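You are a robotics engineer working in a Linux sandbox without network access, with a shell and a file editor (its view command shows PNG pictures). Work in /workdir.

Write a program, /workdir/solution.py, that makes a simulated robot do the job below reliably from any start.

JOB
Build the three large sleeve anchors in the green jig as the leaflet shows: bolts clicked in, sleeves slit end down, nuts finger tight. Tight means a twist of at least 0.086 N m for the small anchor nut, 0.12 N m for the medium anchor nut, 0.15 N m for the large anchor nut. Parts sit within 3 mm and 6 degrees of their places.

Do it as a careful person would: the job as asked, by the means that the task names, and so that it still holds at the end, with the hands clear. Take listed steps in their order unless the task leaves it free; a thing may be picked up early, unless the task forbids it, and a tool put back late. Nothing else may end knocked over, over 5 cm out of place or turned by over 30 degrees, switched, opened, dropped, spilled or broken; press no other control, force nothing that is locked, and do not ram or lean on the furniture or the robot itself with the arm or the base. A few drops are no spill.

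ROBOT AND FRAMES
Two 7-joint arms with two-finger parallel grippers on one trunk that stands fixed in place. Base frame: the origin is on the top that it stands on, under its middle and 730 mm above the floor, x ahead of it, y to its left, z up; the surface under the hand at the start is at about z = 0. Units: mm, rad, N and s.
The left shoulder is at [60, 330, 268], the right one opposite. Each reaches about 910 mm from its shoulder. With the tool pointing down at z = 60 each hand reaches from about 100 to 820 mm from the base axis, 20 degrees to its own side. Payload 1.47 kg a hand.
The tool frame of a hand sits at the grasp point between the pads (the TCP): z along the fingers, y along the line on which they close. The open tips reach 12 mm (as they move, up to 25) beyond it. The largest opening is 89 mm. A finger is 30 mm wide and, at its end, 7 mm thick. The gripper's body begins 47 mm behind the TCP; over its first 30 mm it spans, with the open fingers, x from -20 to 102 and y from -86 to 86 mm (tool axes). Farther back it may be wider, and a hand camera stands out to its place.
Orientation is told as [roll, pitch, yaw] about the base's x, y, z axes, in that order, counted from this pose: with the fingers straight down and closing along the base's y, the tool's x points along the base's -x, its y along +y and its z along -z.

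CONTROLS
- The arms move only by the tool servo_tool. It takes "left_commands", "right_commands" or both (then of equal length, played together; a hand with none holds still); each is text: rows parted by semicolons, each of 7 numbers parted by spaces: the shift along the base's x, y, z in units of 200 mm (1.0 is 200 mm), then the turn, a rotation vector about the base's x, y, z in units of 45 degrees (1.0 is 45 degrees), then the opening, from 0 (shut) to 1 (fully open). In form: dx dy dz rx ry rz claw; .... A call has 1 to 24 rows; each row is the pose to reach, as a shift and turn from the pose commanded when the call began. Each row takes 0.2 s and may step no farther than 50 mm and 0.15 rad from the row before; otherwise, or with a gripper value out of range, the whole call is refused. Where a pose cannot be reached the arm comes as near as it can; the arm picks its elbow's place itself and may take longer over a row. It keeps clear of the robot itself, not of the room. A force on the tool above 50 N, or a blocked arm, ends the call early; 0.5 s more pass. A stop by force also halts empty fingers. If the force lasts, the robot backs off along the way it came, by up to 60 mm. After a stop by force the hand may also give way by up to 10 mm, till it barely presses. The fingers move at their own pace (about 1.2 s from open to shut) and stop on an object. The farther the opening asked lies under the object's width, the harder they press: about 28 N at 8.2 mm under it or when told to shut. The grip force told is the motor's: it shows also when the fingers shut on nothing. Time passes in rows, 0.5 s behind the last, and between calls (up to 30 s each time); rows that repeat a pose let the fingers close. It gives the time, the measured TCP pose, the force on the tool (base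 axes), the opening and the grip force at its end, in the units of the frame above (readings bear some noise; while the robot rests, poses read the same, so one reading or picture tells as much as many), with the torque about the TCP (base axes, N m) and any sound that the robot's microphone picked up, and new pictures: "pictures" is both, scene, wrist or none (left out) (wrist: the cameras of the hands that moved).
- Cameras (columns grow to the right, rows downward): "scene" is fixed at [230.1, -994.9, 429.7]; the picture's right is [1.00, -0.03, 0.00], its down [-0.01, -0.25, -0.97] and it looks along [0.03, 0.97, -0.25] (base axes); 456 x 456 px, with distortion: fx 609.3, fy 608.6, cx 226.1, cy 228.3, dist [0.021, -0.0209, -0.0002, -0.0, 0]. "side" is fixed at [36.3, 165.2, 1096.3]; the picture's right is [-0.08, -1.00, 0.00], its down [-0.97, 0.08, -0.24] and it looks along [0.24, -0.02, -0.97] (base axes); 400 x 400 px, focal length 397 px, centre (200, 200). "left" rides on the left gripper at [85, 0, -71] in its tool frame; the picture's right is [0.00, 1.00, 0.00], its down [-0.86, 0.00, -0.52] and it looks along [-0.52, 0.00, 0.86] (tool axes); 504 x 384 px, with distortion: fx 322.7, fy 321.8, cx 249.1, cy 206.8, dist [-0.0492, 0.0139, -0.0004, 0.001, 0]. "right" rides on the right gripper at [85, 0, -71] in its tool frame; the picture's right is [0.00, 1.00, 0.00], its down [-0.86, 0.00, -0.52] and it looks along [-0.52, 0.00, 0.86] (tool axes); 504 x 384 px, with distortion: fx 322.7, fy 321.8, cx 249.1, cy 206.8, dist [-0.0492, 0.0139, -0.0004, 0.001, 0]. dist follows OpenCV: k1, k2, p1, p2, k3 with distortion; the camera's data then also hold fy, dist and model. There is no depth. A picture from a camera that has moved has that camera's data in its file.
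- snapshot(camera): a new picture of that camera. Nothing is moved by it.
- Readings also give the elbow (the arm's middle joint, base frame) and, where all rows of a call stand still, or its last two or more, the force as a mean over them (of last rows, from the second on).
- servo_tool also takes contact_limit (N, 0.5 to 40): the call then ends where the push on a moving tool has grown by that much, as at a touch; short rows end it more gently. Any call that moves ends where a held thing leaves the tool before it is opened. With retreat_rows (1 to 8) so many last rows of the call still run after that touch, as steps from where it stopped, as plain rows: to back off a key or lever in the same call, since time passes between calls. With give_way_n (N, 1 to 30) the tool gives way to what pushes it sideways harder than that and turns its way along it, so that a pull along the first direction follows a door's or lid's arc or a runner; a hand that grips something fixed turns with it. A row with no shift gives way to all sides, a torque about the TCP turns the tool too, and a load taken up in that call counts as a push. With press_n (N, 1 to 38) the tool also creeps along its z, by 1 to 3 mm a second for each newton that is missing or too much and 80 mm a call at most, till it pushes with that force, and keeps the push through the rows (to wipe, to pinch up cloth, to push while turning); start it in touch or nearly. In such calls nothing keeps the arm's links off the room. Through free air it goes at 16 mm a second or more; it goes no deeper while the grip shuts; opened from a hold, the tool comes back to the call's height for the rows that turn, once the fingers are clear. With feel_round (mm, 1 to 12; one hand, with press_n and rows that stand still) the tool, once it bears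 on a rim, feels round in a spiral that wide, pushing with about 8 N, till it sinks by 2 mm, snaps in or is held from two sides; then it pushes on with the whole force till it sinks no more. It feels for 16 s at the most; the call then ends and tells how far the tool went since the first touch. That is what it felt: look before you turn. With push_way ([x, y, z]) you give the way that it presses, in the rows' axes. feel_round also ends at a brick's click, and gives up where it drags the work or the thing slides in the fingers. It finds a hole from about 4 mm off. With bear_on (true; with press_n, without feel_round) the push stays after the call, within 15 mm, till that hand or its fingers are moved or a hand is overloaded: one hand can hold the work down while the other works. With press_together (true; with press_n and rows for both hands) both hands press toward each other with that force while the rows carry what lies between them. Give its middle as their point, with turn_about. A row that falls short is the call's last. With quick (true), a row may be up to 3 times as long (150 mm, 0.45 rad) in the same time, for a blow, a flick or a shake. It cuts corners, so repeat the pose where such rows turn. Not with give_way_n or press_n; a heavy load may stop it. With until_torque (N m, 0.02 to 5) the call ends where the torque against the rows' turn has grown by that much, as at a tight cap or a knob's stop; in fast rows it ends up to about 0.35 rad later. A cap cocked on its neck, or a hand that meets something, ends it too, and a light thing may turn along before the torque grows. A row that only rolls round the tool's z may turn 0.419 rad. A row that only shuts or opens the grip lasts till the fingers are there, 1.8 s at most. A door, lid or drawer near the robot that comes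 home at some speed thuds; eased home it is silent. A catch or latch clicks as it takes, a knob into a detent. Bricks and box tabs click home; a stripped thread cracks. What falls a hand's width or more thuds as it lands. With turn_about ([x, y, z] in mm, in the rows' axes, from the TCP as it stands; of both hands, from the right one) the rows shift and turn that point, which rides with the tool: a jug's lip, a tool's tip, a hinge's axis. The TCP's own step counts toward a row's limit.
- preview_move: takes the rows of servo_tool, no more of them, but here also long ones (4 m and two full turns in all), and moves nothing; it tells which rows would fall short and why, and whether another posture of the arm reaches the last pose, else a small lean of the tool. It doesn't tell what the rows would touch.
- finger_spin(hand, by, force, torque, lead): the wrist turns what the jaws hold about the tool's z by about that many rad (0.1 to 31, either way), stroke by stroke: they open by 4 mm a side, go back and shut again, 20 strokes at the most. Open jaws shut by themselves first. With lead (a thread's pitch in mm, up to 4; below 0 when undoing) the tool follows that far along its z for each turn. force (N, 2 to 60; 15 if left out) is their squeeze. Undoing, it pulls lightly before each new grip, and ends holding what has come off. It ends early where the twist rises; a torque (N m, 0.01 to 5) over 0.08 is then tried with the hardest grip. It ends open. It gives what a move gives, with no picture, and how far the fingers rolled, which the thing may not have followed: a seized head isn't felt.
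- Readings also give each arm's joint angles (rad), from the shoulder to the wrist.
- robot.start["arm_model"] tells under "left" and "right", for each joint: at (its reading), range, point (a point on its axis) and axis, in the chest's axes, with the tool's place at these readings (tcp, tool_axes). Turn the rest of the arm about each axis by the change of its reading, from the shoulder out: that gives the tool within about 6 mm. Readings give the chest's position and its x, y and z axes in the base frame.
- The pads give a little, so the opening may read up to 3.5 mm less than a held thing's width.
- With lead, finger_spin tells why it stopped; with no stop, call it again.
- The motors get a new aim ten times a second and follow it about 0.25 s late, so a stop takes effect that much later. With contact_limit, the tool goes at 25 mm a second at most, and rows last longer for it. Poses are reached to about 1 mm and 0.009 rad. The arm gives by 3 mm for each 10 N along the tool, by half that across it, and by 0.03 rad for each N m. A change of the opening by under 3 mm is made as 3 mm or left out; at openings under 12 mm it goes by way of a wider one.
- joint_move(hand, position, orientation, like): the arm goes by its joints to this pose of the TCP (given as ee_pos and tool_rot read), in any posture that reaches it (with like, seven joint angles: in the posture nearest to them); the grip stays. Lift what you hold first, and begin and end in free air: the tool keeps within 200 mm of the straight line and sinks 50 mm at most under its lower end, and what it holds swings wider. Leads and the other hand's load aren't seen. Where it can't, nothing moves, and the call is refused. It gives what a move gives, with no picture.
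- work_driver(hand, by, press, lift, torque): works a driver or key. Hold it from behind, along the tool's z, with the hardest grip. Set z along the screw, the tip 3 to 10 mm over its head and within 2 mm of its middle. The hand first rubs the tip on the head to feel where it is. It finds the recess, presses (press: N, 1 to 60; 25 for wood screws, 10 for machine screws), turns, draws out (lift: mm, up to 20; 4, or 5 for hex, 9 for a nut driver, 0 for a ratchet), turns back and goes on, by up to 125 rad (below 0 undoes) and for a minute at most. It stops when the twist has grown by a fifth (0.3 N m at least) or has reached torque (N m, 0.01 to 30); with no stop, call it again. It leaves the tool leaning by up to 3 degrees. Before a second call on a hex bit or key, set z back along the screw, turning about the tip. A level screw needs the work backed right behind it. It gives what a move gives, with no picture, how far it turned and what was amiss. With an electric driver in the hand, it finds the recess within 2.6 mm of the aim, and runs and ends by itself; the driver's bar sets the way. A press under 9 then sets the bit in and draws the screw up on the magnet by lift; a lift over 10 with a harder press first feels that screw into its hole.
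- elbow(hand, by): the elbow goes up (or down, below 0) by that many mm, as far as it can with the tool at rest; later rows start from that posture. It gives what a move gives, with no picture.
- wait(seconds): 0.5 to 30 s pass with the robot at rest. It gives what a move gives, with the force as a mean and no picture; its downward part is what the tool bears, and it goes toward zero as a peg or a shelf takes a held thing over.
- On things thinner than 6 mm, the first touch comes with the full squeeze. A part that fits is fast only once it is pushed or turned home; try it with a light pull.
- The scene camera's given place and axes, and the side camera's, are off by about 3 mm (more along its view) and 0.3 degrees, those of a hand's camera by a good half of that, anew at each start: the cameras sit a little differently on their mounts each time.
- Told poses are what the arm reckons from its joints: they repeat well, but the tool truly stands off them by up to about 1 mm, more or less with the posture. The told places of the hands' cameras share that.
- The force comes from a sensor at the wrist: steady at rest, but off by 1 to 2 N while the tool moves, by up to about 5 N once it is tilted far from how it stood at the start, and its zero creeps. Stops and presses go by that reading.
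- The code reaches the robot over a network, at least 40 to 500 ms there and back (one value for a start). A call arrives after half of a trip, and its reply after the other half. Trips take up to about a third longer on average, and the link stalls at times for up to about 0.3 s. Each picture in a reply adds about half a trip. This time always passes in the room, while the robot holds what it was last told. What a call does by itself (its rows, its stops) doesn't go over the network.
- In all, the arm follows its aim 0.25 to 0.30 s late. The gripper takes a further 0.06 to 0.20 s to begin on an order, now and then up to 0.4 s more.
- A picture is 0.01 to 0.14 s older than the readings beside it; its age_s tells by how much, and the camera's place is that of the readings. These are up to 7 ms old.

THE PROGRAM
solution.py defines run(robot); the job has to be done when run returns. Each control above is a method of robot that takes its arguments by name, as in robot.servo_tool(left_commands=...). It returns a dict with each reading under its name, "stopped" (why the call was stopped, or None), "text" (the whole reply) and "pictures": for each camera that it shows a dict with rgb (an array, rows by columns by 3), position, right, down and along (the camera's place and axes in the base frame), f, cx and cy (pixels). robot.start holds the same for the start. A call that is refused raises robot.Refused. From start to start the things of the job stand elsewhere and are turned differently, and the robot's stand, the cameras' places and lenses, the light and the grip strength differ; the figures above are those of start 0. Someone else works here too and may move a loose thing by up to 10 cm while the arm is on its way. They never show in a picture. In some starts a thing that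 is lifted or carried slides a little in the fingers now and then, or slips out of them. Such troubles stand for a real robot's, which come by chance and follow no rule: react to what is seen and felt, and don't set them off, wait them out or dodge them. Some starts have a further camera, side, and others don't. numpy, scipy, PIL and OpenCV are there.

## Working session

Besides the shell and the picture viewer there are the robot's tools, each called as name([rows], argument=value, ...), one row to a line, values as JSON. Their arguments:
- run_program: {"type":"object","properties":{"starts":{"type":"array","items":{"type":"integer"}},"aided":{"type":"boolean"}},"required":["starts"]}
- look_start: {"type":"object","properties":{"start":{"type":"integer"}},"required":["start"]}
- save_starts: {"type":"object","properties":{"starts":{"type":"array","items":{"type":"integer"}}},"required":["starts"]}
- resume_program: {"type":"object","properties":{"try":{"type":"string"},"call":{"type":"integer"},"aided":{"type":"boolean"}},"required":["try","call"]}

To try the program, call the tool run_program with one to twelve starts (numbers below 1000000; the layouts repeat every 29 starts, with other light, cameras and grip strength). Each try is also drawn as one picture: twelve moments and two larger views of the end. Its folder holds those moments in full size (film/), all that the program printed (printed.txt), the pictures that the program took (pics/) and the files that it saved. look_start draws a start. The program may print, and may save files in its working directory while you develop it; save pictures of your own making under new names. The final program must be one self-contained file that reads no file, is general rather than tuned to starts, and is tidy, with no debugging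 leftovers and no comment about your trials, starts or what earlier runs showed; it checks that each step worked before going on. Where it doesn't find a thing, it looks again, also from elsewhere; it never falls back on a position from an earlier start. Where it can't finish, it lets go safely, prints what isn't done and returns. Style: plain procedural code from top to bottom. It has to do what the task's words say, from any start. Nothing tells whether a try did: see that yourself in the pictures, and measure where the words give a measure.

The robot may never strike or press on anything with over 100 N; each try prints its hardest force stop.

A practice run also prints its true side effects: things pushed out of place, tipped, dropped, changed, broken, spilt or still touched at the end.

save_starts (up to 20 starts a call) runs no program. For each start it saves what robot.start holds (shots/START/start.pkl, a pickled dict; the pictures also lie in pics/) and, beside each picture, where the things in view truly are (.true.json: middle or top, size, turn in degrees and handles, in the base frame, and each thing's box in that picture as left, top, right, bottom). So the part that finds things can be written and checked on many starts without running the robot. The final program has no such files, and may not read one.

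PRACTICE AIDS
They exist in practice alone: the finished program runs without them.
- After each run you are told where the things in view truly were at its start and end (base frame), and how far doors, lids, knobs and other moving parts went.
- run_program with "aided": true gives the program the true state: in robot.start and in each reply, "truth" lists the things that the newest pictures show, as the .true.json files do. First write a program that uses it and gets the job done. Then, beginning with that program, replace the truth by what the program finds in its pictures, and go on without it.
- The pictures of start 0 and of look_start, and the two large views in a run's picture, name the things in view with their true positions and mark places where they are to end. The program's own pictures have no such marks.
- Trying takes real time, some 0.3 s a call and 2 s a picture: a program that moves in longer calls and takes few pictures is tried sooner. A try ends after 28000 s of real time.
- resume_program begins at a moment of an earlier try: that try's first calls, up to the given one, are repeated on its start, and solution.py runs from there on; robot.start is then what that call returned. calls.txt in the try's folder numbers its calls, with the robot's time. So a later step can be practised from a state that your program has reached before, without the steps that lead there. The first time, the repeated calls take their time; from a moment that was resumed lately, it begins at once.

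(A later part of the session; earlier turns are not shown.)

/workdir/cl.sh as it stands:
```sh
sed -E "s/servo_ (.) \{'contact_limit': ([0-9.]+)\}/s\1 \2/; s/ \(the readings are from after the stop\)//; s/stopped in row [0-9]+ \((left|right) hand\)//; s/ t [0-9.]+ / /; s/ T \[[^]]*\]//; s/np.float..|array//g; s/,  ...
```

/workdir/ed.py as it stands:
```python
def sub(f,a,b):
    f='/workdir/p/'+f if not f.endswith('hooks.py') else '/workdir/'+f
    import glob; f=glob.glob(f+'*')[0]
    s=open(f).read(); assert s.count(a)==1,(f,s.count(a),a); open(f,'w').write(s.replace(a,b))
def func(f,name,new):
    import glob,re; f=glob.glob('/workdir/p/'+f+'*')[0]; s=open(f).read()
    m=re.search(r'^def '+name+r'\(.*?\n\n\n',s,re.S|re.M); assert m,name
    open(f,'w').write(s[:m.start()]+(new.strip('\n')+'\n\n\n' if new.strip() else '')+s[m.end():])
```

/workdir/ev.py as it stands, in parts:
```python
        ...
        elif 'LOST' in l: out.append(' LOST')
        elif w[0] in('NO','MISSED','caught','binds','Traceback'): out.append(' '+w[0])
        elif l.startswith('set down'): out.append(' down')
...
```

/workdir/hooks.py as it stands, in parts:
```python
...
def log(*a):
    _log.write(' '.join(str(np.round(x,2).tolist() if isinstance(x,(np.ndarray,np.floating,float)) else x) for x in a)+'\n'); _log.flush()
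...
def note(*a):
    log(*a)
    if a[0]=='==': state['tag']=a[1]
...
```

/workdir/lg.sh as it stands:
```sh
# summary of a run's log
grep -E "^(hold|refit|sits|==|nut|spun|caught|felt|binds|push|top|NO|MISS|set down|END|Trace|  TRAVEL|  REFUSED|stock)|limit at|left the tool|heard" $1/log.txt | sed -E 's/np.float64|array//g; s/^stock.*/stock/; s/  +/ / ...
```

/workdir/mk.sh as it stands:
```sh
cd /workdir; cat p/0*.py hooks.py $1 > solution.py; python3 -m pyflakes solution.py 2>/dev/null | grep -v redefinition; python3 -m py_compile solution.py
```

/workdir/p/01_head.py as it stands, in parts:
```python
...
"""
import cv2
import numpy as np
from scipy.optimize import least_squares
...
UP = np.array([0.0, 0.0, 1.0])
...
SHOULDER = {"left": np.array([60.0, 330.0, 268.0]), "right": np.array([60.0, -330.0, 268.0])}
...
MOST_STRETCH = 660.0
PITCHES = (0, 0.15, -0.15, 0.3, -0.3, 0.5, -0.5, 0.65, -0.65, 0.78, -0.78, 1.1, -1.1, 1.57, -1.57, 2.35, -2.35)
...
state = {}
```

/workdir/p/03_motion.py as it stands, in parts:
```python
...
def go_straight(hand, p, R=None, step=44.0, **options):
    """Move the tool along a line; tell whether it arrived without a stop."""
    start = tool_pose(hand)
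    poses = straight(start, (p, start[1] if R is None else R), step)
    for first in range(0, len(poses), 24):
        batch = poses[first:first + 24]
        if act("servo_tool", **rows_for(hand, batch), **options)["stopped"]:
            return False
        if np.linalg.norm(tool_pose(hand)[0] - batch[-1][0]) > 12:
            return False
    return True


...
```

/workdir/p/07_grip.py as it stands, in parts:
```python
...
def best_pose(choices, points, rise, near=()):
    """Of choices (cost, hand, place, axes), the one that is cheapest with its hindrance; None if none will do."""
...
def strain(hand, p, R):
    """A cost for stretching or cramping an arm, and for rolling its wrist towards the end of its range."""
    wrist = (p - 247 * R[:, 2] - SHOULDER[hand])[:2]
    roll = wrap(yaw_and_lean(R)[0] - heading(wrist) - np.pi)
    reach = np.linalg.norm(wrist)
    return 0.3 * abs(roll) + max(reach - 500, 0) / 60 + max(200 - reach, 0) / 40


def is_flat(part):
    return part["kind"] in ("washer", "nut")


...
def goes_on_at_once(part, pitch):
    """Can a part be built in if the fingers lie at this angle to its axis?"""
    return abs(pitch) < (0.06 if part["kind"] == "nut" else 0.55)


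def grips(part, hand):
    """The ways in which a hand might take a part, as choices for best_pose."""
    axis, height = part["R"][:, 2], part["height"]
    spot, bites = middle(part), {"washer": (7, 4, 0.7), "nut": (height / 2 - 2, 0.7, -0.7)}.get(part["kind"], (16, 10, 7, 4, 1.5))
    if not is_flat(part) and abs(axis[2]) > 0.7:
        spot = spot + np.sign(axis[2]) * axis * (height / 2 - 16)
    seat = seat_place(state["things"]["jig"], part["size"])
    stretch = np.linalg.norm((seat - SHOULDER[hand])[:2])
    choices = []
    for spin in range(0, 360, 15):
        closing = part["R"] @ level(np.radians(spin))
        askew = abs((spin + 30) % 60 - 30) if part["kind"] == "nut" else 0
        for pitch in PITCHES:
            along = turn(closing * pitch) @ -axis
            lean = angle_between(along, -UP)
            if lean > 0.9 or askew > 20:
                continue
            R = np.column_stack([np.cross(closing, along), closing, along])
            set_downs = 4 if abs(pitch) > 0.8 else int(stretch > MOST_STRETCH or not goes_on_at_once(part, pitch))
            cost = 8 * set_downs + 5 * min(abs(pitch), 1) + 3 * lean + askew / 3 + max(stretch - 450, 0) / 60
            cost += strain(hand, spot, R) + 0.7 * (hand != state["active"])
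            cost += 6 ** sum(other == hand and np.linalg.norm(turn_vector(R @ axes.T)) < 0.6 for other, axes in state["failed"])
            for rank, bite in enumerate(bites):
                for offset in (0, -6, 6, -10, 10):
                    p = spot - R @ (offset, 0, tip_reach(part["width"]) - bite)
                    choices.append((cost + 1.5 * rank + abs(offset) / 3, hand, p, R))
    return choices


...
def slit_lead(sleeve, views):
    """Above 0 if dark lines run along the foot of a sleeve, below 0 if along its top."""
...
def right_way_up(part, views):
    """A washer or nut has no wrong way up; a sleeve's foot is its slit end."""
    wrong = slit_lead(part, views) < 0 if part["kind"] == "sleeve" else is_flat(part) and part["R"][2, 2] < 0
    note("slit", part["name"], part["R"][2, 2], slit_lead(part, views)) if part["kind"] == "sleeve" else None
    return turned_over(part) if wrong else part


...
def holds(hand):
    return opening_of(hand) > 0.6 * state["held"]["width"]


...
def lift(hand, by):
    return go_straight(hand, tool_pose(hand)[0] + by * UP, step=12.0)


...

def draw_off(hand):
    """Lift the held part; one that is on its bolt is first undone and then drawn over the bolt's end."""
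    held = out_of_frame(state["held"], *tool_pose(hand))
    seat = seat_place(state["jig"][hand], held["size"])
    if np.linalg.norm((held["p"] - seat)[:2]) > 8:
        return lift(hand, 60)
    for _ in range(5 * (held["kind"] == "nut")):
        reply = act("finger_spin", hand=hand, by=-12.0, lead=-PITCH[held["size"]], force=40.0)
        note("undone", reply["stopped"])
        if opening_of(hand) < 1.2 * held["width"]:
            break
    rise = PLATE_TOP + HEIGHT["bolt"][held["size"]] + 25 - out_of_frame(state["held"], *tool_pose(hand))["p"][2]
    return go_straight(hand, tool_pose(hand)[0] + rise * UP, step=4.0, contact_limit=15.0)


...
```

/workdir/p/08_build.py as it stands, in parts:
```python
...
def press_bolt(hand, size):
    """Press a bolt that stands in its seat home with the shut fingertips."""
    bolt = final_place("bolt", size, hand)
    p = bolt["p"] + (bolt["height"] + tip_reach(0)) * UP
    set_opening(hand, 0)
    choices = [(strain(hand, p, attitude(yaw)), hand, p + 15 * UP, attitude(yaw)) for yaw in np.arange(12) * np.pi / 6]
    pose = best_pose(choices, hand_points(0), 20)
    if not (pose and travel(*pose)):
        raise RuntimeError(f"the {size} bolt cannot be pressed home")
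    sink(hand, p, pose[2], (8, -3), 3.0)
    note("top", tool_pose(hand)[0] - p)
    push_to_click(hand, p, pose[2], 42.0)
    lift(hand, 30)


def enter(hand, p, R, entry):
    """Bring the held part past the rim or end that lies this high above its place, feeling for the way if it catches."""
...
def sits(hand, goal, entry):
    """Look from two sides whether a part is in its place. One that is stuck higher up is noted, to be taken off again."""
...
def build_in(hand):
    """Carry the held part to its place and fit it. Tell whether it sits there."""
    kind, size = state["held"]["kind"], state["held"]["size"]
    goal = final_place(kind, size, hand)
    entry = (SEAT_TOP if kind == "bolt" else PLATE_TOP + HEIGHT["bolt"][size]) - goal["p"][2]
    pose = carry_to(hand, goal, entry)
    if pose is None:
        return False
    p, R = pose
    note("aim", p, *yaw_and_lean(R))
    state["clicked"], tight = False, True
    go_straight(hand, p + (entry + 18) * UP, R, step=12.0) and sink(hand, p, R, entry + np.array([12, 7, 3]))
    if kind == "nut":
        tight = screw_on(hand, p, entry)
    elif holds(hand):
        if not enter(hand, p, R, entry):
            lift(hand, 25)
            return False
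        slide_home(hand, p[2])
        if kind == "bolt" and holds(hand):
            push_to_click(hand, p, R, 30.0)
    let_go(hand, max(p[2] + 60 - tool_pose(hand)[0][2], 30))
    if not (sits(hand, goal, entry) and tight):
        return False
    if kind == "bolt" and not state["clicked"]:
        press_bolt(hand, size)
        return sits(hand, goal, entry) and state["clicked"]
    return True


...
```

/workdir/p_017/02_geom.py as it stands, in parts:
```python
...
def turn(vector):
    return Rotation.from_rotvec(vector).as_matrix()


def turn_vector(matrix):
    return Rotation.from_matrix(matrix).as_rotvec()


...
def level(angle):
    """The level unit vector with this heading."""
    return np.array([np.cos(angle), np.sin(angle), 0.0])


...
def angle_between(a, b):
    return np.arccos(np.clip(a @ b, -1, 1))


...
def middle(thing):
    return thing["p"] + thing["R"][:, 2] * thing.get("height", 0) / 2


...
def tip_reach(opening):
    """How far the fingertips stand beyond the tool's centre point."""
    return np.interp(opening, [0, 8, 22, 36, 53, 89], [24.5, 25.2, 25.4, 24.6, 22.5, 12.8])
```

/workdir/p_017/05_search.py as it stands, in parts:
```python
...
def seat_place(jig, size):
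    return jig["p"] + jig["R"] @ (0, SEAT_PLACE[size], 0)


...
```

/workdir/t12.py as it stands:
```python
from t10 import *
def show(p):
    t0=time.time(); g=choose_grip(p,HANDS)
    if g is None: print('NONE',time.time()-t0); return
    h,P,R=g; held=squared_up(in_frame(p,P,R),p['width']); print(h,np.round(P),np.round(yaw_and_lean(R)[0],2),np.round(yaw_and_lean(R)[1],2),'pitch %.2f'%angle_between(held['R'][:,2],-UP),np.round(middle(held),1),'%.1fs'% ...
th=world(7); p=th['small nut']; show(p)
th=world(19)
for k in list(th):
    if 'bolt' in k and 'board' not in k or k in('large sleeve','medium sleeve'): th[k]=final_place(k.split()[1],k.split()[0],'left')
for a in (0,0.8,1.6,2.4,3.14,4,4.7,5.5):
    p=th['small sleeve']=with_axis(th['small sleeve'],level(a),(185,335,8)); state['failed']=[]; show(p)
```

```bash
cd /workdir && cat > e1.py <<'E'
from ed import *
sub('07','''    if not is_flat(part) and abs(axis[2]) > 0.7:
        spot = spot + np.sign(axis[2]) * axis * (height / 2 - 16)
''','''    offsets = [0, -6, 6, -10, 10]
    if not is_flat(part) and abs(axis[2]) > 0.7:
        spot = spot + np.sign(axis[2]) * axis * (height / 2 - 16)
    elif not is_flat(part):
        offsets += [-22, 22]
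''')
sub('07','for offset in (0, -6, 6, -10, 10):','for offset in offsets:')
sub('07','''            draw_off(hand)
            return hand
''','''            if draw_off(hand) or not holds(hand):
                return hand
            things[name], state["held"] = part, None
''')
sub('08','''    if kind == "bolt" and not state["clicked"]:
        press_bolt(hand, size)
        return sits(hand, goal, entry) and state["clicked"]
''','''    if kind == "bolt" and not state["clicked"]:
        if not (press_bolt(hand, size) or press_bolt(hand, size)):
            raise RuntimeError(f"the {size} bolt does not click in")
        return sits(hand, goal, entry)
''')
sub('08','''    """Press a bolt that stands in its seat home with the shut fingertips."""''','''    """Press on a bolt that stands in its seat with the shut fingertips. Tell whether it clicked in."""''')
sub('08','''        raise RuntimeError(f"the {size} bolt cannot be pressed home")''','''        return False''')
sub('08','''    lift(hand, 30)

''','''    lift(hand, 30)
    return state["clicked"]

''')
sub('07','''    note("slit", part["name"], part["R"][2, 2], slit_lead(part, views)) if part["kind"] == "sleeve" else None
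''','''    note(*(("slit", part["name"], part["R"][2, 2], slit_lead(part, views)) if part["kind"] == "sleeve" else ("",)))
''')
sub('hooks.py',"    log(*a)\n    if a[0]","    if a[0]: log(*a)\n    if a[0]")
E
python3 e1.py && sh mk.sh && python3 t12.py && sed -i "s/in('NO','MISSED','caught','binds','Traceback')/in('NO','MISSED','caught','binds','Traceback','SLIPPED','undone')/" ev.py && sed -i 's/\^(hold|/^(hold|SLIP|undone|slit|/' lg.sh
```

```text
left [511. -67.  30.] 0.84 [ 0.22 -0.2   0.  ] pitch 0.30 [-0.   0.  26.1] 4.4s
left [183. 342.  36.] -0.11 [-0.2  0.8  0. ] pitch 0.78 [-22.    0.   18.3] 0.1s
left [186. 327.  34.] 0.9 [-0.44  0.69  0.  ] pitch 0.78 [-22.    0.   15.3] 0.0s
left [191. 331.  34.] 1.7 [-0.8   0.16  0.  ] pitch 0.78 [-22.    0.   15.3] 0.0s
left [194. 347.  37.] 2.6 [-0.83 -0.35  0.  ] pitch 0.78 [-22.    0.   23.8] 0.1s
left [182. 342.  36.] -0.11 [-0.21  0.79  0.  ] pitch 2.35 [-22.    0.   18.3] 0.5s
left [190. 327.  35.] 1.0 [-0.43  0.72  0.  ] pitch 2.35 [-22.    0.   18.3] 0.3s
left [192. 340.  34.] -1.69 [ 0.8   0.18 -0.  ] pitch 0.78 [-22.    0.   15.3] 0.1s
left [189. 342.  36.] -0.89 [ 0.42  0.71 -0.  ] pitch 0.78 [-22.    0.   18.3] 0.1s
```

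```bash
cd /workdir && cat > e1.py <<'E'
from ed import *
func('07','grips','''
def grips(part, hand):
    """The ways in which a hand might take a part, as choices for best_pose."""
    axis, height, spot = part["R"][:, 2], part["height"], middle(part)
    bites = {"washer": (7, 4, 0.7), "nut": (height / 2 - 2, 0.7, -0.7)}.get(part["kind"], (16, 10, 7, 4, 1.5))
    shifts = [0] if is_flat(part) or abs(axis[2]) > 0.7 else [0, -18, 18]
    if not is_flat(part) and abs(axis[2]) > 0.7:
        spot = spot + np.sign(axis[2]) * axis * (height / 2 - 16)
    stretch = np.linalg.norm((seat_place(state["things"]["jig"], part["size"]) - SHOULDER[hand])[:2])
    choices = []
    for spin, pitch in product(range(0, 360, 15), PITCHES):
        closing = part["R"] @ level(np.radians(spin))
        askew = abs((spin + 30) % 60 - 30) if part["kind"] == "nut" else 0
        along = turn(closing * pitch) @ -axis
        lean = angle_between(along, -UP)
        if lean > 0.9 or askew > 20:
            continue
        R = np.column_stack([np.cross(closing, along), closing, along])
        set_downs = 4 if abs(pitch) > 0.8 else int(stretch > MOST_STRETCH or not goes_on_at_once(part, pitch))
        cost = 8 * set_downs + 5 * min(abs(pitch), 1) + 3 * lean + askew / 3 + max(stretch - 450, 0) / 60
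        cost += strain(hand, spot, R) + 0.7 * (hand != state["active"])
        cost += 6 ** sum(other == hand and np.linalg.norm(turn_vector(R @ axes.T)) < 0.6 for other, axes in state["failed"])
        for (rank, bite), offset, shift in product(enumerate(bites), (0, -6, 6, -10, 10), shifts):
            p = spot + shift * axis - R @ (offset, 0, tip_reach(part["width"]) - bite)
            choices.append((cost + 1.5 * rank + abs(offset) / 3 + abs(shift) / 2, hand, p, R))
    return choices
''')
sub('01','import cv2\n','from itertools import product\n\nimport cv2\n')
E
python3 e1.py && sh mk.sh && python3 t12.py
```

```text
left [511. -67.  30.] 0.84 [ 0.22 -0.2   0.  ] pitch 0.30 [-0.   0.  26.1] 4.2s
left [186. 335.  32.] 3.14 [-0.    0.47  0.  ] pitch 1.10 [10.   0.  21.3] 0.2s
left [189. 339.  32.] -2.35 [-0.35  0.32  0.  ] pitch 1.10 [ 6.   0.  23.8] 0.2s
right [190. 335.  31.] -1.54 [-0.01  0.23  0.  ] pitch 1.57 [ 0.   0.  23.8] 0.4s
right [190. 329.  30.] -0.72 [ 0.55  0.55 -0.  ] pitch 2.35 [-10.    0.   21.3] 0.3s
right [195. 335.  26.] 3.14 [-0. -0.  0.] pitch 1.57 [-10.    0.   18.3] 0.7s
NONE 0.6884007453918457
right [191. 335.  31.] -1.58 [ 0.    0.25 -0.  ] pitch 1.57 [ 0.   0.  23.8] 0.5s
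right [191. 329.  30.] -0.78 [ 0.56  0.56 -0.  ] pitch 0.78 [-10.    0.   21.3] 0.1s
```

run_program(starts=[30,33,34,36,38,39,40,41,43,45,46,48])

```text
start 30: the program ran to its end; ended at 1993 s after 803 calls; force stops 0; side effects: none; picture: runs/019_start30/film.png
truly, at the start (base frame, mm): small slit sleeve middle [366.0, 354.0, 29.0], turned -35.0 degrees; small anchor washer middle [203.0, -19.0, 19.0], turned -99.0 degrees; medium slit sleeve middle [188.0, 393.0, 35.0], turned 90.0 degrees; medium anchor washer middle [224.0, 111.0, 19.0], turned -99.0 degrees; large slit sleeve middle [362.0, 447.0, 41.0], turned 149.0 degrees; large anchor washer middle [214.0, 46.0, 19.0], turned -99.0 degrees; small cone bolt middle [214.0, 567.0, 54.0], turned -117.0 degrees; small anchor nut middle [389.0, 297.0, 5.0], turned -120.0 degrees; medium cone bolt middle [265.0, 664.0, 62.0], turned -117.0 degrees; medium anchor nut middle [198.0, 263.0, 6.0], turned 61.0 degrees; large cone bolt middle [239.0, 615.0, 69.0], turned -117.0 degrees; large anchor nut middle [406.0, 168.0, 8.0], turned -129.0 degrees; bolt and sleeve board middle [208.0, 632.0, 15.0], turned -117.0 degrees; nut and washer board middle [179.0, 51.0, 11.0], turned -99.0 degrees
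truly, at the end (base frame, mm): small slit sleeve middle [290.0, 405.0, 61.0], turned -26.0 degrees; small anchor washer middle [290.0, 405.0, 92.0], turned -1.0 degrees; medium slit sleeve middle [290.0, 320.0, 67.0], turned 46.0 degrees; medium anchor washer middle [290.0, 320.0, 104.0], turned -41.0 degrees; large slit sleeve middle [290.0, 235.0, 73.0], turned 102.0 degrees; large anchor washer middle [290.0, 235.0, 116.0], turned -78.0 degrees; small cone bolt middle [290.0, 405.0, 59.0], turned -151.0 degrees; small anchor nut middle [389.0, 297.0, 5.0], turned -120.0 degrees; medium cone bolt middle [290.0, 320.0, 67.0], turned -165.0 degrees; medium anchor nut middle [198.0, 263.0, 6.0], turned 61.0 degrees; large cone bolt middle [290.0, 235.0, 74.0], turned 156.0 degrees; large anchor nut middle [298.0, 236.0, 135.0], turned 102.0 degrees
Stopped: the large nut could not be put in its place. Not done: large nut, medium nut, small nut

start 33: the program ran to its end; ended at 1252 s after 424 calls; force stops 0; side effects: none; picture: runs/019_start33/film.png
truly, at the start (base frame, mm): small slit sleeve middle [208.0, 332.0, 29.0], turned 133.0 degrees; small anchor washer middle [187.0, -52.0, 19.0], turned -110.0 degrees; medium slit sleeve middle [183.0, 285.0, 35.0], turned -21.0 degrees; medium anchor washer middle [233.0, 72.0, 19.0], turned -110.0 degrees; large slit sleeve middle [449.0, 597.0, 41.0], turned -159.0 degrees; large anchor washer middle [210.0, 10.0, 19.0], turned -110.0 degrees; small cone bolt middle [221.0, 567.0, 54.0], turned -88.0 degrees; small anchor nut middle [350.0, 56.0, 5.0], turned -76.0 degrees; medium cone bolt middle [217.0, 677.0, 62.0], turned -88.0 degrees; medium anchor nut middle [177.0, 96.0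, 15.0], turned 142.0 degrees; large cone bolt middle [219.0, 622.0, 69.0], turned -88.0 degrees; large anchor nut middle [198.0, 197.0, 8.0], turned 28.0 degrees; bolt and sleeve board middle [184.0, 620.0, 15.0], turned -88.0 degrees; nut and washer board middle [177.0, 22.0, 11.0], turned -110.0 degrees; sleeve anchor leaflet middle [550.0, 325.0, 133.0], turned -95.0 degrees
truly, at the end (base frame, mm): small slit sleeve middle [290.0, 405.0, 61.0], turned 72.0 degrees; small anchor washer middle [290.0, 405.0, 92.0], turned -21.0 degrees; medium slit sleeve middle [290.0, 321.0, 67.0], turned -51.0 degrees; medium anchor washer middle [290.0, 321.0, 104.0], turned -169.0 degrees; large slit sleeve middle [290.0, 235.0, 73.0], turned 156.0 degrees; large anchor washer middle [290.0, 235.0, 116.0], turned -65.0 degrees; small cone bolt middle [290.0, 405.0, 59.0], turned -127.0 degrees; small anchor nut middle [290.0, 405.0, 98.0], turned 11.0 degrees; medium cone bolt middle [290.0, 320.0, 67.0], turned -148.0 degrees; medium anchor nut middle [290.0, 320.0, 111.0], turned -161.0 degrees; large cone bolt middle [290.0, 235.0, 74.0], turned -162.0 degrees; large anchor nut middle [290.0, 235.0, 125.0], turned 90.0 degrees

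start 34: the simulator could not run this start; take another

start 36: the program ran to its end; ended at 1255 s after 459 calls; force stops 0; side effects: none; picture: runs/019_start36/film.png
truly, at the start (base frame, mm): small slit sleeve middle [114.0, 177.0, 29.0], turned 155.0 degrees; small anchor washer middle [345.0, -226.0, 19.0], turned -90.0 degrees; medium slit sleeve middle [449.0, 453.0, 35.0], turned -8.0 degrees; medium anchor washer middle [345.0, -94.0, 19.0], turned -90.0 degrees; large slit sleeve middle [190.0, 166.0, 41.0], turned 73.0 degrees; large anchor washer middle [345.0, -160.0, 19.0], turned -90.0 degrees; small cone bolt middle [345.0, 345.0, 54.0], turned -90.0 degrees; small anchor nut middle [516.0, -61.0, 5.0], turned -102.0 degrees; medium cone bolt middle [345.0, 455.0, 62.0], turned -90.0 degrees; medium anchor nut middle [189.0, -76.0, 6.0], turned -166.0 degrees; large cone bolt middle [345.0, 400.0, 69.0], turned -90.0 degrees; large anchor nut middle [125.0, -212.0, 8.0], turned -80.0 degrees; nut and washer board middle [310.0, -160.0, 11.0], turned -90.0 degrees; bolt and sleeve board middle [310.0, 400.0, 15.0], turned -90.0 degrees; sleeve anchor leaflet middle [550.0, 186.0, 133.0], turned -95.0 degrees
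truly, at the end (base frame, mm): small slit sleeve middle [290.0, 205.0, 61.0], turned -147.0 degrees; small anchor washer middle [290.0, 206.0, 92.0], turned -60.0 degrees; medium slit sleeve middle [290.0, 120.0, 67.0], turned -67.0 degrees; medium anchor washer middle [290.0, 120.0, 104.0], turned -74.0 degrees; large slit sleeve middle [290.0, 35.0, 73.0], turned 73.0 degrees; large anchor washer middle [290.0, 36.0, 116.0], turned -60.0 degrees; small cone bolt middle [290.0, 205.0, 59.0], turned -120.0 degrees; small anchor nut middle [290.0, 205.0, 98.0], turned -34.0 degrees; medium cone bolt middle [290.0, 120.0, 67.0], turned -165.0 degrees; medium anchor nut middle [290.0, 120.0, 111.0], turned -145.0 degrees; large cone bolt middle [290.0, 35.0, 74.0], turned -146.0 degrees; large anchor nut middle [290.0, 35.0, 125.0], turned -131.0 degrees

start 38: the program ran to its end; ended at 1315 s after 424 calls; force stops 0; side effects: none; picture: runs/019_start38/film.png
truly, at the start (base frame, mm): small slit sleeve middle [203.0, 268.0, 29.0], turned -144.0 degrees; small anchor washer middle [274.0, -441.0, 19.0], turned -93.0 degrees; medium slit sleeve middle [290.0, 332.0, 35.0], turned -117.0 degrees; medium anchor washer middle [280.0, -309.0, 19.0], turned -93.0 degrees; large slit sleeve middle [452.0, 270.0, 41.0], turned -41.0 degrees; large anchor washer middle [277.0, -375.0, 19.0], turned -93.0 degrees; small cone bolt middle [345.0, 145.0, 54.0], turned -90.0 degrees; small anchor nut middle [414.0, -110.0, 5.0], turned -6.0 degrees; medium cone bolt middle [345.0, 255.0, 62.0], turned -90.0 degrees; medium anchor nut middle [365.0, -212.0, 6.0], turned 10.0 degrees; large cone bolt middle [345.0, 200.0, 69.0], turned -90.0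 degrees; large anchor nut middle [124.0, -78.0, 8.0], turned -91.0 degrees; sleeve anchor leaflet middle [570.0, 14.0, 133.0], turned -88.0 degrees; bolt and sleeve board middle [310.0, 200.0, 15.0], turned -90.0 degrees; nut and washer board middle [242.0, -373.0, 11.0], turned -93.0 degrees
truly, at the end (base frame, mm): small slit sleeve middle [290.0, 5.0, 61.0], turned -174.0 degrees; small anchor washer middle [290.0, 5.0, 92.0], turned -4.0 degrees; medium slit sleeve middle [290.0, -80.0, 67.0], turned 165.0 degrees; medium anchor washer middle [290.0, -79.0, 104.0], turned -47.0 degrees; large slit sleeve middle [290.0, -165.0, 73.0], turned -25.0 degrees; large anchor washer middle [290.0, -165.0, 116.0], turned -48.0 degrees; small cone bolt middle [290.0, 5.0, 59.0], turned -120.0 degrees; small anchor nut middle [290.0, 5.0, 98.0], turned -57.0 degrees; medium cone bolt middle [290.0, -80.0, 67.0], turned -135.0 degrees; medium anchor nut middle [290.0, -80.0, 111.0], turned 63.0 degrees; large cone bolt middle [290.0, -165.0, 74.0], turned -135.0 degrees; large anchor nut middle [290.0, -165.0, 125.0], turned -34.0 degrees

start 39: the simulator could not run this start; take another

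start 40: the program ran to its end; ended at 1552 s after 503 calls; force stops 0; side effects: none; picture: runs/019_start40/film.png
truly, at the start (base frame, mm): small slit sleeve middle [418.0, 241.0, 29.0], turned -180.0 degrees; small anchor washer middle [274.0, -341.0, 19.0], turned -75.0 degrees; medium slit sleeve middle [407.0, 41.0, 35.0], turned 11.0 degrees; medium anchor washer middle [240.0, -214.0, 19.0], turned -75.0 degrees; large slit sleeve middle [163.0, 350.0, 41.0], turned 149.0 degrees; large anchor washer middle [257.0, -278.0, 19.0], turned -75.0 degrees; small cone bolt middle [345.0, 245.0, 54.0], turned -90.0 degrees; small anchor nut middle [362.0, 100.0, 5.0], turned -68.0 degrees; medium cone bolt middle [345.0, 355.0, 62.0], turned -90.0 degrees; medium anchor nut middle [389.0, -123.0, 6.0], turned -138.0 degrees; large cone bolt middle [345.0, 300.0, 69.0], turned -90.0 degrees; large anchor nut middle [152.0, -107.0, 8.0], turned 130.0 degrees; sleeve anchor leaflet middle [576.0, 75.0, 133.0], turned -98.0 degrees; bolt and sleeve board middle [310.0, 300.0, 15.0], turned -90.0 degrees; nut and washer board middle [223.0, -287.0, 11.0], turned -75.0 degrees
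truly, at the end (base frame, mm): small slit sleeve middle [290.0, 105.0, 61.0], turned 150.0 degrees; small anchor washer middle [290.0, 105.0, 92.0], turned -90.0 degrees; medium slit sleeve middle [290.0, 20.0, 67.0], turned -4.0 degrees; medium anchor washer middle [291.0, 20.0, 104.0], turned -45.0 degrees; large slit sleeve middle [290.0, -65.0, 73.0], turned 0.0 degrees; large anchor washer middle [291.0, -65.0, 116.0], turned -45.0 degrees; small cone bolt middle [290.0, 105.0, 59.0], turned -120.0 degrees; small anchor nut middle [290.0, 105.0, 98.0], turned -40.0 degrees; medium cone bolt middle [290.0, 20.0, 67.0], turned -151.0 degrees; medium anchor nut middle [290.0, 20.0, 111.0], turned -41.0 degrees; large cone bolt middle [290.0, -65.0, 74.0], turned -146.0 degrees; large anchor nut middle [290.0, -65.0, 125.0], turned -175.0 degrees

start 41: the program ran to its end; ended at 1209 s after 404 calls; force stops 0; side effects: none; picture: runs/019_start41/film.png
truly, at the start (base frame, mm): small slit sleeve middle [315.0, 196.0, 29.0], turned 112.0 degrees; small anchor washer middle [317.0, -318.0, 19.0], turned -54.0 degrees; medium slit sleeve middle [147.0, 419.0, 35.0], turned 136.0 degrees; medium anchor washer middle [240.0, -211.0, 19.0], turned -54.0 degrees; large slit sleeve middle [183.0, -78.0, 41.0], turned -161.0 degrees; large anchor washer middle [278.0, -265.0, 19.0], turned -54.0 degrees; small cone bolt middle [394.0, 282.0, 54.0], turned -89.0 degrees; small anchor nut middle [211.0, 36.0, 5.0], turned 142.0 degrees; medium cone bolt middle [392.0, 392.0, 62.0], turned -89.0 degrees; medium anchor nut middle [382.0, -63.0, 6.0], turned -8.0 degrees; large cone bolt middle [393.0, 337.0, 69.0], turned -89.0 degrees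; large anchor nut middle [150.0, -220.0, 15.0], turned 176.0 degrees; bolt and sleeve board middle [358.0, 337.0, 15.0], turned -89.0 degrees; sleeve anchor leaflet middle [556.0, -38.0, 133.0], turned -77.0 degrees; nut and washer board middle [250.0, -285.0, 11.0], turned -54.0 degrees
truly, at the end (base frame, mm): small slit sleeve middle [290.0, 105.0, 61.0], turned 96.0 degrees; small anchor washer middle [290.0, 105.0, 92.0], turned 5.0 degrees; medium slit sleeve middle [290.0, 20.0, 67.0], turned 31.0 degrees; medium anchor washer middle [290.0, 20.0, 104.0], turned -24.0 degrees; large slit sleeve middle [290.0, -65.0, 73.0], turned -146.0 degrees; large anchor washer middle [290.0, -64.0, 116.0], turned -28.0 degrees; small cone bolt middle [290.0, 105.0, 59.0], turned -119.0 degrees; small anchor nut middle [290.0, 105.0, 98.0], turned 63.0 degrees; medium cone bolt middle [290.0, 20.0, 67.0], turned -163.0 degrees; medium anchor nut middle [290.0, 20.0, 111.0], turned -102.0 degrees; large cone bolt middle [290.0, -65.0, 74.0], turned -138.0 degrees; large anchor nut middle [290.0, -65.0, 125.0], turned 85.0 degrees

start 43: the program ran to its end; ended at 1257 s after 456 calls; force stops 0; side effects: none; picture: runs/019_start43/film.png
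truly, at the start (base frame, mm): small slit sleeve middle [357.0, -121.0, 29.0], turned 62.0 degrees; small anchor washer middle [275.0, -432.0, 19.0], turned -103.0 degrees; medium slit sleeve middle [399.0, -127.0, 35.0], turned 140.0 degrees; medium anchor washer middle [304.0, -303.0, 19.0], turned -103.0 degrees; large slit sleeve middle [178.0, 36.0, 41.0], turned 102.0 degrees; large anchor washer middle [289.0, -368.0, 19.0], turned -103.0 degrees; small cone bolt middle [321.0, 182.0, 54.0], turned -72.0 degrees; small anchor nut middle [491.0, -413.0, 5.0], turned 45.0 degrees; medium cone bolt middle [288.0, 287.0, 62.0], turned -72.0 degrees; medium anchor nut middle [184.0, -201.0, 6.0], turned -19.0 degrees; large cone bolt middle [305.0, 235.0, 69.0], turned -72.0 degrees; large anchor nut middle [164.0, -68.0, 8.0], turned 52.0 degrees; sleeve anchor leaflet middle [558.0, -166.0, 133.0], turned -87.0 degrees; nut and washer board middle [255.0, -360.0, 11.0], turned -103.0 degrees; bolt and sleeve board middle [271.0, 224.0, 15.0], turned -72.0 degrees
truly, at the end (base frame, mm): small slit sleeve middle [290.0, 5.0, 61.0], turned 92.0 degrees; small anchor washer middle [290.0, 5.0, 92.0], turned -13.0 degrees; medium slit sleeve middle [290.0, -80.0, 67.0], turned 34.0 degrees; medium anchor washer middle [290.0, -80.0, 104.0], turned -58.0 degrees; large slit sleeve middle [290.0, -165.0, 73.0], turned 56.0 degrees; large anchor washer middle [290.0, -165.0, 116.0], turned -58.0 degrees; small cone bolt middle [290.0, 5.0, 59.0], turned -102.0 degrees; small anchor nut middle [290.0, 5.0, 98.0], turned -51.0 degrees; medium cone bolt middle [290.0, -80.0, 67.0], turned -117.0 degrees; medium anchor nut middle [290.0, -80.0, 111.0], turned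 -52.0 degrees; large cone bolt middle [290.0, -165.0, 74.0], turned -97.0 degrees; large anchor nut middle [290.0, -165.0, 125.0], turned -156.0 degrees

start 45: the program ran to its end; ended at 1319 s after 432 calls; force stops 0; side effects: none; picture: runs/019_start45/film.png
truly, at the start (base frame, mm): small slit sleeve middle [294.0, 496.0, 29.0], turned 152.0 degrees; small anchor washer middle [368.0, -42.0, 19.0], turned -87.0 degrees; medium slit sleeve middle [203.0, 264.0, 35.0], turned -75.0 degrees; medium anchor washer middle [362.0, 89.0, 19.0], turned -87.0 degrees; large slit sleeve middle [428.0, 598.0, 41.0], turned -161.0 degrees; large anchor washer middle [365.0, 23.0, 19.0], turned -87.0 degrees; small cone bolt middle [201.0, 487.0, 54.0], turned -97.0 degrees; small anchor nut middle [349.0, 260.0, 5.0], turned -32.0 degrees; medium cone bolt middle [215.0, 596.0, 62.0], turned -97.0 degrees; medium anchor nut middle [467.0, 187.0, 6.0], turned -162.0 degrees; large cone bolt middle [208.0, 542.0, 69.0], turned -97.0 degrees; large anchor nut middle [86.0, 98.0, 8.0], turned -83.0 degrees; sleeve anchor leaflet middle [570.0, 440.0, 133.0], turned -92.0 degrees; nut and washer board middle [330.0, 22.0, 11.0], turned -87.0 degrees; bolt and sleeve board middle [173.0, 546.0, 15.0], turned -97.0 degrees
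truly, at the end (base frame, mm): small slit sleeve middle [290.0, 405.0, 61.0], turned 137.0 degrees; small anchor washer middle [290.0, 404.0, 92.0], turned -28.0 degrees; medium slit sleeve middle [290.0, 320.0, 67.0], turned 15.0 degrees; medium anchor washer middle [290.0, 320.0, 104.0], turned -42.0 degrees; large slit sleeve middle [290.0, 235.0, 73.0], turned 125.0 degrees; large anchor washer middle [290.0, 235.0, 116.0], turned -73.0 degrees; small cone bolt middle [290.0, 405.0, 59.0], turned -127.0 degrees; small anchor nut middle [290.0, 405.0, 98.0], turned 11.0 degrees; medium cone bolt middle [290.0, 320.0, 67.0], turned -144.0 degrees; medium anchor nut middle [290.0, 320.0, 111.0], turned -44.0 degrees; large cone bolt middle [290.0, 235.0, 74.0], turned 173.0 degrees; large anchor nut middle [290.0, 235.0, 125.0], turned 135.0 degrees

start 46: the simulator could not run this start; take another

start 48: the simulator could not run this start; take another
```

```bash
cd /workdir && python3 ev.py 019; awk '/== large nut/{n++} n==1' runs/019_start30/log.txt | sh cl.sh | cut -c1-250
```

```text
019_start30 S12 |lb p28 p31* |mb caught p16* |sb caught p8* |ls slid(2.0,-0.3) caught binds binds |ms |ss slid(12.0,-0.7) caught |lw caught |mw caught |sw caught |ln sits0.37+S11+S11+S11+S11+S11+S11+S11+S11+S11+S11+S11+S11+S11+S11+S11 END8
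019_start33 S12 |lb p25 p28* |mb p22* |sb slid(-1.5,-3.0) caught p26* |ls |ms |ss caught |lw |mw |sw |ln |mn |sn END11
019_start34 
019_start36 S12 |lb p25 p24* |mb p21* |sb p18* |ls |ms |ss |lw |mw |sw |ln down+ |mn |sn down+ END11
019_start38 S12 |lb p21* |mb p16* |sb p15* |ls |ms caught |ss |lw caught |mw |sw caught |ln down+ |mn |sn END11
019_start39 
019_start40 S12 |lb slid(2.5,2.0) p20* |mb p19* |sb p20* |ls MISSED+ REF REF REF REF TF+ REF REF REF REF TF+ SLIP SLIPPED+S12+ |ms |ss |lw |mw |sw |ln |mn |sn slid(-1.5,-1.6) down+ END11
019_start41 S12 |lb caught p19* |mb p11* |sb p26* |ls |ms |ss |lw |mw |sw caught |mn |sn |ln END11
019_start43 S12 |lb p25* |mb p18* |sb p14* |ls |ms |ss |lw |mw |sw |ln |mn down+ |sn down+ END11
019_start45 S12 |lb p24 p25* |mb caught p20* |sb p13* |ls |ms |ss caught |lw |mw |sw |ln |mn |sn down+ END11
019_start46 
019_start48 
== large nut
 #330 servo_ l [288.9,403.1,163.8] [0.003,0.002,0.0] F [0.0,-0.2,-0.2] w 44.0 0.1
 #331 joint_ l [404.2,168.3,76.2] [0.002,0.002,-0.94] F [0.2,0.0,0.1] w 44.0 0.1
 pic 73 large nut
 #333 joint_ l [404.5,167.4,64.9] [0.004,-0.002,2.457] F [0.3,0.2,0.2] w 44.0 0.0
 pic 74 large nut
refit large nut [404.44,167.36,0.14] [405.18,169.42,0.0] 1.0 1.17
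grip left [405.18,169.42,26.94] 2.47 [0.0,-0.0,0.0]
 #335 servo_ l [405.0,169.3,54.2] [-0.003,0.003,2.466] F [-0.1,0.1,0.2] w 44.0 0.0
 #336 sl 4.0 [405.3,169.5,42.3] [-0.003,0.003,2.466] F [0.0,0.0,0.1] w 44.0 0.0
 #337 sl 4.0 [405.4,169.4,33.4] [0.004,-0.002,2.466] F [0.0,-0.2,0.0] w 44.0 0.1
 #338 sl 4.0 [405.3,169.1,27.2] [0.004,-0.002,2.466] F [-0.1,0.0,-0.1] w 44.0 0.1
 #339 servo_ l [405.2,169.1,27.1] [0.004,-0.002,2.466] F [-0.1,0.0,0.2] w 30.0 28.2
 #340 servo_ l [404.6,169.3,87.7] [-0.002,-0.005,2.473] F [0.0,0.1,-0.8] w 30.0 27.8
 #341 joint_ l [258.1,251.2,230.8] [-0.003,-0.002,2.616] F [0.1,-0.1,-0.4] w 30.0 27.7
 #342 joint_ l [258.8,250.4,190.9] [-0.003,-0.002,2.616] F [-0.3,0.1,-0.4] w 30.0 27.8
 pic 75 large nut
hold large nut [0.0,-1.0] 0.82 0.82
aim [288.4,233.25,144.06] 2.62 [0.0,0.0,-0.0]
 #344 servo_ l [287.9,234.1,179.1] [0.001,0.002,2.618] F [-0.1,-0.1,-0.3] w 30.0 28.0
 #345 sl 4.0 [288.0,233.2,173.6] [0.001,-0.011,2.618] F [0.0,0.1,-0.3] w 30.0 28.1
 #346 sl 4.0 [288.3,233.0,167.9] [0.002,0.002,2.618] F [0.0,0.0,-0.3] w 30.0 27.6
 #347 sl 4.0 [288.6,233.0,164.2] [0.002,0.002,2.618] F [-0.1,0.0,-0.6] w 30.0 28.5
 #348 sl 3.0 [288.7,233.0,162.0] [0.002,0.002,2.618] F [0.0,-0.3,0.5] w 30.0 27.7 : touch
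nut on [0.3,-0.25,0.9]
 #349 finger l {'by': 12.0,'lead': 2.5,'torque': 0.25} [289.1,235.4,162.1] [-0.007,-0.005,0.038] F [-0.2,0.1,0.0] w 45.2 0.0 fingers rolled: 12.008 strokes: 5
spun [0.7,2.15,18.04] None
 #350 servo_ l [288.7,234.1,162.2] [0.005,-0.003,0.038] F [-0.1,3.0,1.1] w 30.0 27.8
 #351 finger l {'by': 12.0,'lead': 2.5,'torque': 0.25} [288.9,235.1,161.8] [-0.01,-0.009,0.592] F [-0.2,0.2,-0.1] w 45.2 0.0 fingers rolled: 12.008 strokes: 5
spun [0.5,1.85,17.74] None
 #352 servo_ l [288.7,233.9,161.9] [0.003,0.0,0.592] F [-1.9,-0.7,1.0] w 30.0 27.5
 #353 finger l {'by': 12.0,'lead': 2.5,'torque': 0.25} [290.6,235.6,160.9] [-0.01,0.003,1.145] F [-0.1,0.4,0.1] w 45.2 0.1 fingers rolled: 12.008 strokes: 6
spun [2.2,2.35,16.84] None
 #354 servo_ l [287.9,233.4,161.5] [-0.005,-0.005,1.145] F [0.7,0.6,0.3] w 30.0 25.9
 #355 finger l {'by': 12.0,'lead': 2.5,'torque': 0.25} [289.3,235.1,161.1] [-0.007,-0.005,1.702] F [-0.4,0.3,0.0] w 45.2 0.0 fingers rolled: 12.008 strokes: 6
spun [0.9,1.85,17.04] None
 #356 servo_ l [288.0,233.1,161.4] [-0.003,-0.004,1.702] F [0.4,-1.1,1.5] w 30.0 28.4
 #357 finger l {'by': 12.0,'lead': 2.5,'torque': 0.25} [289.1,235.4,161.5] [-0.002,0.007,-0.885] F [-0.1,0.5,0.0] w 45.2 0.0 fingers rolled: 12.008 strokes: 5
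spun [0.7,2.15,17.44] None
 #358 servo_ l [289.2,233.8,161.4] [0.0,-0.001,-0.883] F [0.8,3.5,0.0] w 30.4 26.7
 #359 finger l {'by': 12.0,'lead': 2.5,'torque': 0.25} [289.5,236.1,162.1] [-0.005,-0.003,-0.327] F [-0.1,0.2,-0.1] w 45.6 0.1 fingers rolled: 12.008 strokes: 5
spun [1.1,2.85,18.04] None
 #360 servo_ l [289.0,234.4,162.0] [0.0,-0.005,-0.325] F [1.6,4.3,-0.2] w 30.0 28.0
 #361 finger l {'by': 12.0,'lead': 2.5,'torque': 0.25} [289.6,237.2,162.0] [-0.012,-0.002,0.231] F [-0.1,0.0,0.1] w 45.2 0.0 fingers rolled: 12.008 strokes: 5
spun [1.2,3.95,17.94] None
 #362 servo_ l [289.0,234.1,163.0] [0.002,-0.006,0.23] F [1.7,4.5,0.6] w 30.4 28.0
 #363 servo_ l [289.0,234.1,163.0] [0.003,-0.006,0.23] F [-0.4,0.3,0.0] w 44.4 0.1
 #364 servo_ l [288.1,232.8,204.4] [0.0,-0.002,0.231] F [-0.3,0.2,-0.2] w 44.4 0.0
 pic 76 large nut
 #366 joint_ l [288.7,233.4,193.6] [-0.002,0.002,-2.648] F [-0.3,0.2,-0.2] w 44.4 0.2
 pic 77 large nut
sits large nut [2.71,0.92,0.82] 0.37
```

```bash
cd /workdir && grep -E "^(aim|sits|caught|felt|refit|hold|binds)" runs/019_start30/log.txt | sh cl.sh | cut -c1-110 | head -70; head -50 runs/019_start30/log.txt | sh cl.sh | grep -v pic | cut -c1-90 | head -24
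```

```text
refit large bolt [239.4,614.35,8.66] [239.37,616.02,8.73] 1.0 0.71
hold large bolt [-1.0,-1.5] 0.81 0.82
aim [287.98,233.49,127.14] 2.62 [-0.0,-0.0,0.0]
sits large bolt [0.29,1.07,0.47] 0.7
sits large bolt [0.01,1.33,0.02] 0.68
refit medium bolt [264.21,662.82,8.64] [263.68,664.16,8.01] 1.0 0.88
hold medium bolt [0.0,-1.5] 0.84 0.84
aim [289.0,318.36,112.15] 3.14 [0.0,0.0,-0.0]
caught [-0.3,0.34,-3.69]
felt [0.9,0.74,-17.09]
sits medium bolt [0.31,0.52,-0.9] 0.71
refit small bolt [213.72,565.41,8.46] [214.21,565.91,7.84] 1.0 0.75
hold small bolt [1.0,15.5] 0.55 0.63
aim [288.95,403.35,97.72] -2.88 [0.0,-0.0,0.0]
caught [-0.45,-0.05,-4.36]
felt [4.45,2.55,-18.06]
sits small bolt [0.19,0.63,-0.53] 0.68
refit large sleeve [361.34,444.91,-0.35] [360.74,446.87,0.0] 1.0 1.07
hold large sleeve [2.0,-0.3] 0.73 0.86
hold large sleeve [0.5,0.2] 0.92 0.92
aim [288.4,233.26,109.56] 2.62 [-0.0,-0.01,0.0]
caught [0.4,0.14,-1.1]
felt [0.3,1.24,-80.3]
binds 9.94 [0.9,4.9,-0.7]
binds 8.44 [0.7,4.3,-1.1]
sits large sleeve [0.65,0.56,1.43] 0.68
refit medium sleeve [187.93,391.49,0.19] [187.57,390.84,-0.0] 1.0 1.04
hold medium sleeve [0.5,1.5] 0.82 0.82
aim [291.71,318.36,95.26] 3.14 [0.0,0.3,-0.0]
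sits medium sleeve [0.69,0.23,0.58] 0.63
refit small sleeve [364.39,352.06,0.17] [364.73,354.09,0.07] 1.0 1.02
hold small sleeve [12.0,-0.7] 0.39 0.86
hold small sleeve [-0.5,-0.2] 0.85 0.85
aim [288.78,403.28,95.29] -2.88 [0.0,-0.01,0.0]
caught [0.12,0.42,-4.73]
felt [0.22,0.92,-72.03]
sits small sleeve [-0.17,-0.12,-0.14] 0.63
refit large washer [211.56,45.56,17.6] [213.8,46.46,16.9] 1.0 1.08
hold large washer [-0.5,1.2] 0.78 0.78
aim [287.85,233.57,133.26] 2.62 [0.0,0.0,-0.0]
caught [0.75,0.13,-0.5]
felt [1.45,0.83,-20.4]
sits large washer [1.28,0.56,0.54] 0.73
refit medium washer [222.84,110.69,17.45] [223.89,111.51,16.95] 1.0 1.04
hold medium washer [-1.0,1.5] 0.8 0.81
aim [288.2,318.36,121.91] 3.14 [-0.0,-0.01,0.0]
caught [0.5,-0.06,-0.95]
felt [1.6,1.04,-17.05]
sits medium washer [0.31,0.11,1.0] 0.73
refit small washer [201.32,-19.59,17.52] [203.87,-18.74,16.74] 1.0 1.0
hold small washer [-2.0,1.4] 0.75 0.83
aim [289.2,403.41,109.62] -2.88 [0.0,-0.0,0.0]
caught [0.5,0.79,-3.16]
felt [0.8,0.69,-15.16]
sits small washer [0.5,-0.06,-0.15] 0.8
refit large nut [404.44,167.36,0.14] [405.18,169.42,0.0] 1.0 1.17
hold large nut [0.0,-1.0] 0.82 0.82
aim [288.4,233.25,144.06] 2.62 [0.0,0.0,-0.0]
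sits large nut [2.71,0.92,0.82] 0.37
 #1 servo_ l [67.8,730.2,399.7] [-0.002,-0.005,0.0] F [0.1,-0.3,-0.1] w 88.8 0.0
 #2 servo_ r [390.5,31.4,400.4] [0.002,-0.002,0.0] F [0.6,0.1,-0.4] w 88.8 0.0
 #3 joint_ l [310.0,329.6,420.4] [0.002,0.002,-1.569] F [-0.1,0.2,0.6] w 88.8 0.0
 #5 joint_ l [460.4,330.7,718.0] [0.003,1.0,-3.14] F [0.2,0.8,0.3] w 88.8 0.1
 #6 joint_ r [309.8,-330.1,420.3] [-0.002,-0.002,1.571] F [0.6,0.1,0.4] w 88.8 0.0
 #8 joint_ r [287.5,235.8,164.6] [0.002,0.002,0.396] F [0.5,-0.5,0.3] w 88.8 0.0
 #10 joint_ r [287.8,235.8,200.3] [0.003,0.002,-1.155] F [0.3,0.2,-0.2] w 88.8 0.1
 #12 joint_ r [287.8,236.0,165.0] [0.003,0.0,-2.75] F [0.4,0.0,0.3] w 88.8 0.0
 #14 joint_ r [288.0,235.8,199.8] [-0.002,-0.002,1.981] F [0.5,0.0,0.1] w 88.8 0.1
 #16 joint_ r [299.8,-104.4,269.4] [0.002,0.004,-1.574] F [0.4,0.1,0.0] w 88.8 0.0
 #18 joint_ r [300.0,-103.8,269.5] [0.0,0.0,1.569] F [0.3,0.2,0.4] w 88.8 0.1
 #20 joint_ r [459.5,-330.2,718.1] [0.002,1.002,-3.142] F [0.1,0.2,-0.2] w 88.8 0.0
 #21 joint_ l [287.3,316.0,164.8] [0.002,-0.003,-0.853] F [0.3,0.1,0.3] w 88.8 0.0
 #23 joint_ l [287.3,315.7,199.8] [0.003,0.0,-2.401] F [0.1,0.1,0.1] w 88.8 0.0
 #25 joint_ l [288.0,315.6,164.7] [0.002,0.003,2.276] F [0.0,0.0,0.2] w 88.8 0.0
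 #27 joint_ l [287.9,315.6,200.0] [-0.002,-0.002,0.731] F [0.1,0.1,0.0] w 88.8 0.1
 #29 joint_ l [300.1,35.8,269.7] [0.0,0.004,-1.569] F [0.1,0.2,0.3] w 88.8 0.0
 #31 joint_ l [300.3,175.1,269.9] [0.0,0.0,-1.571] F [0.0,-0.1,0.3] w 88.8 0.0
 #33 joint_ l [300.1,315.4,269.7] [0.002,-0.005,-1.571] F [0.3,-0.3,0.3] w 88.8 0.1
 #35 joint_ l [299.8,455.4,270.3] [0.0,-0.002,-1.573] F [0.0,-0.1,0.2] w 88.8 0.2
 #37 joint_ l [300.5,595.6,270.2] [0.002,-0.002,-1.571] F [-0.3,0.1,0.4] w 88.8 0.0
 #39 joint_ l [300.4,735.8,270.2] [0.0,-0.003,-1.571] F [0.4,-0.4,0.3] w 88.8 0.1
 #41 joint_ l [300.1,736.1,270.2] [-0.002,0.001,1.574] F [0.2,0.0,0.1] w 88.8 0.0
 #43 joint_ l [299.8,595.3,269.9] [-0.003,0.0,1.568] F [0.0,0.2,0.0] w 88.8 0.1
```

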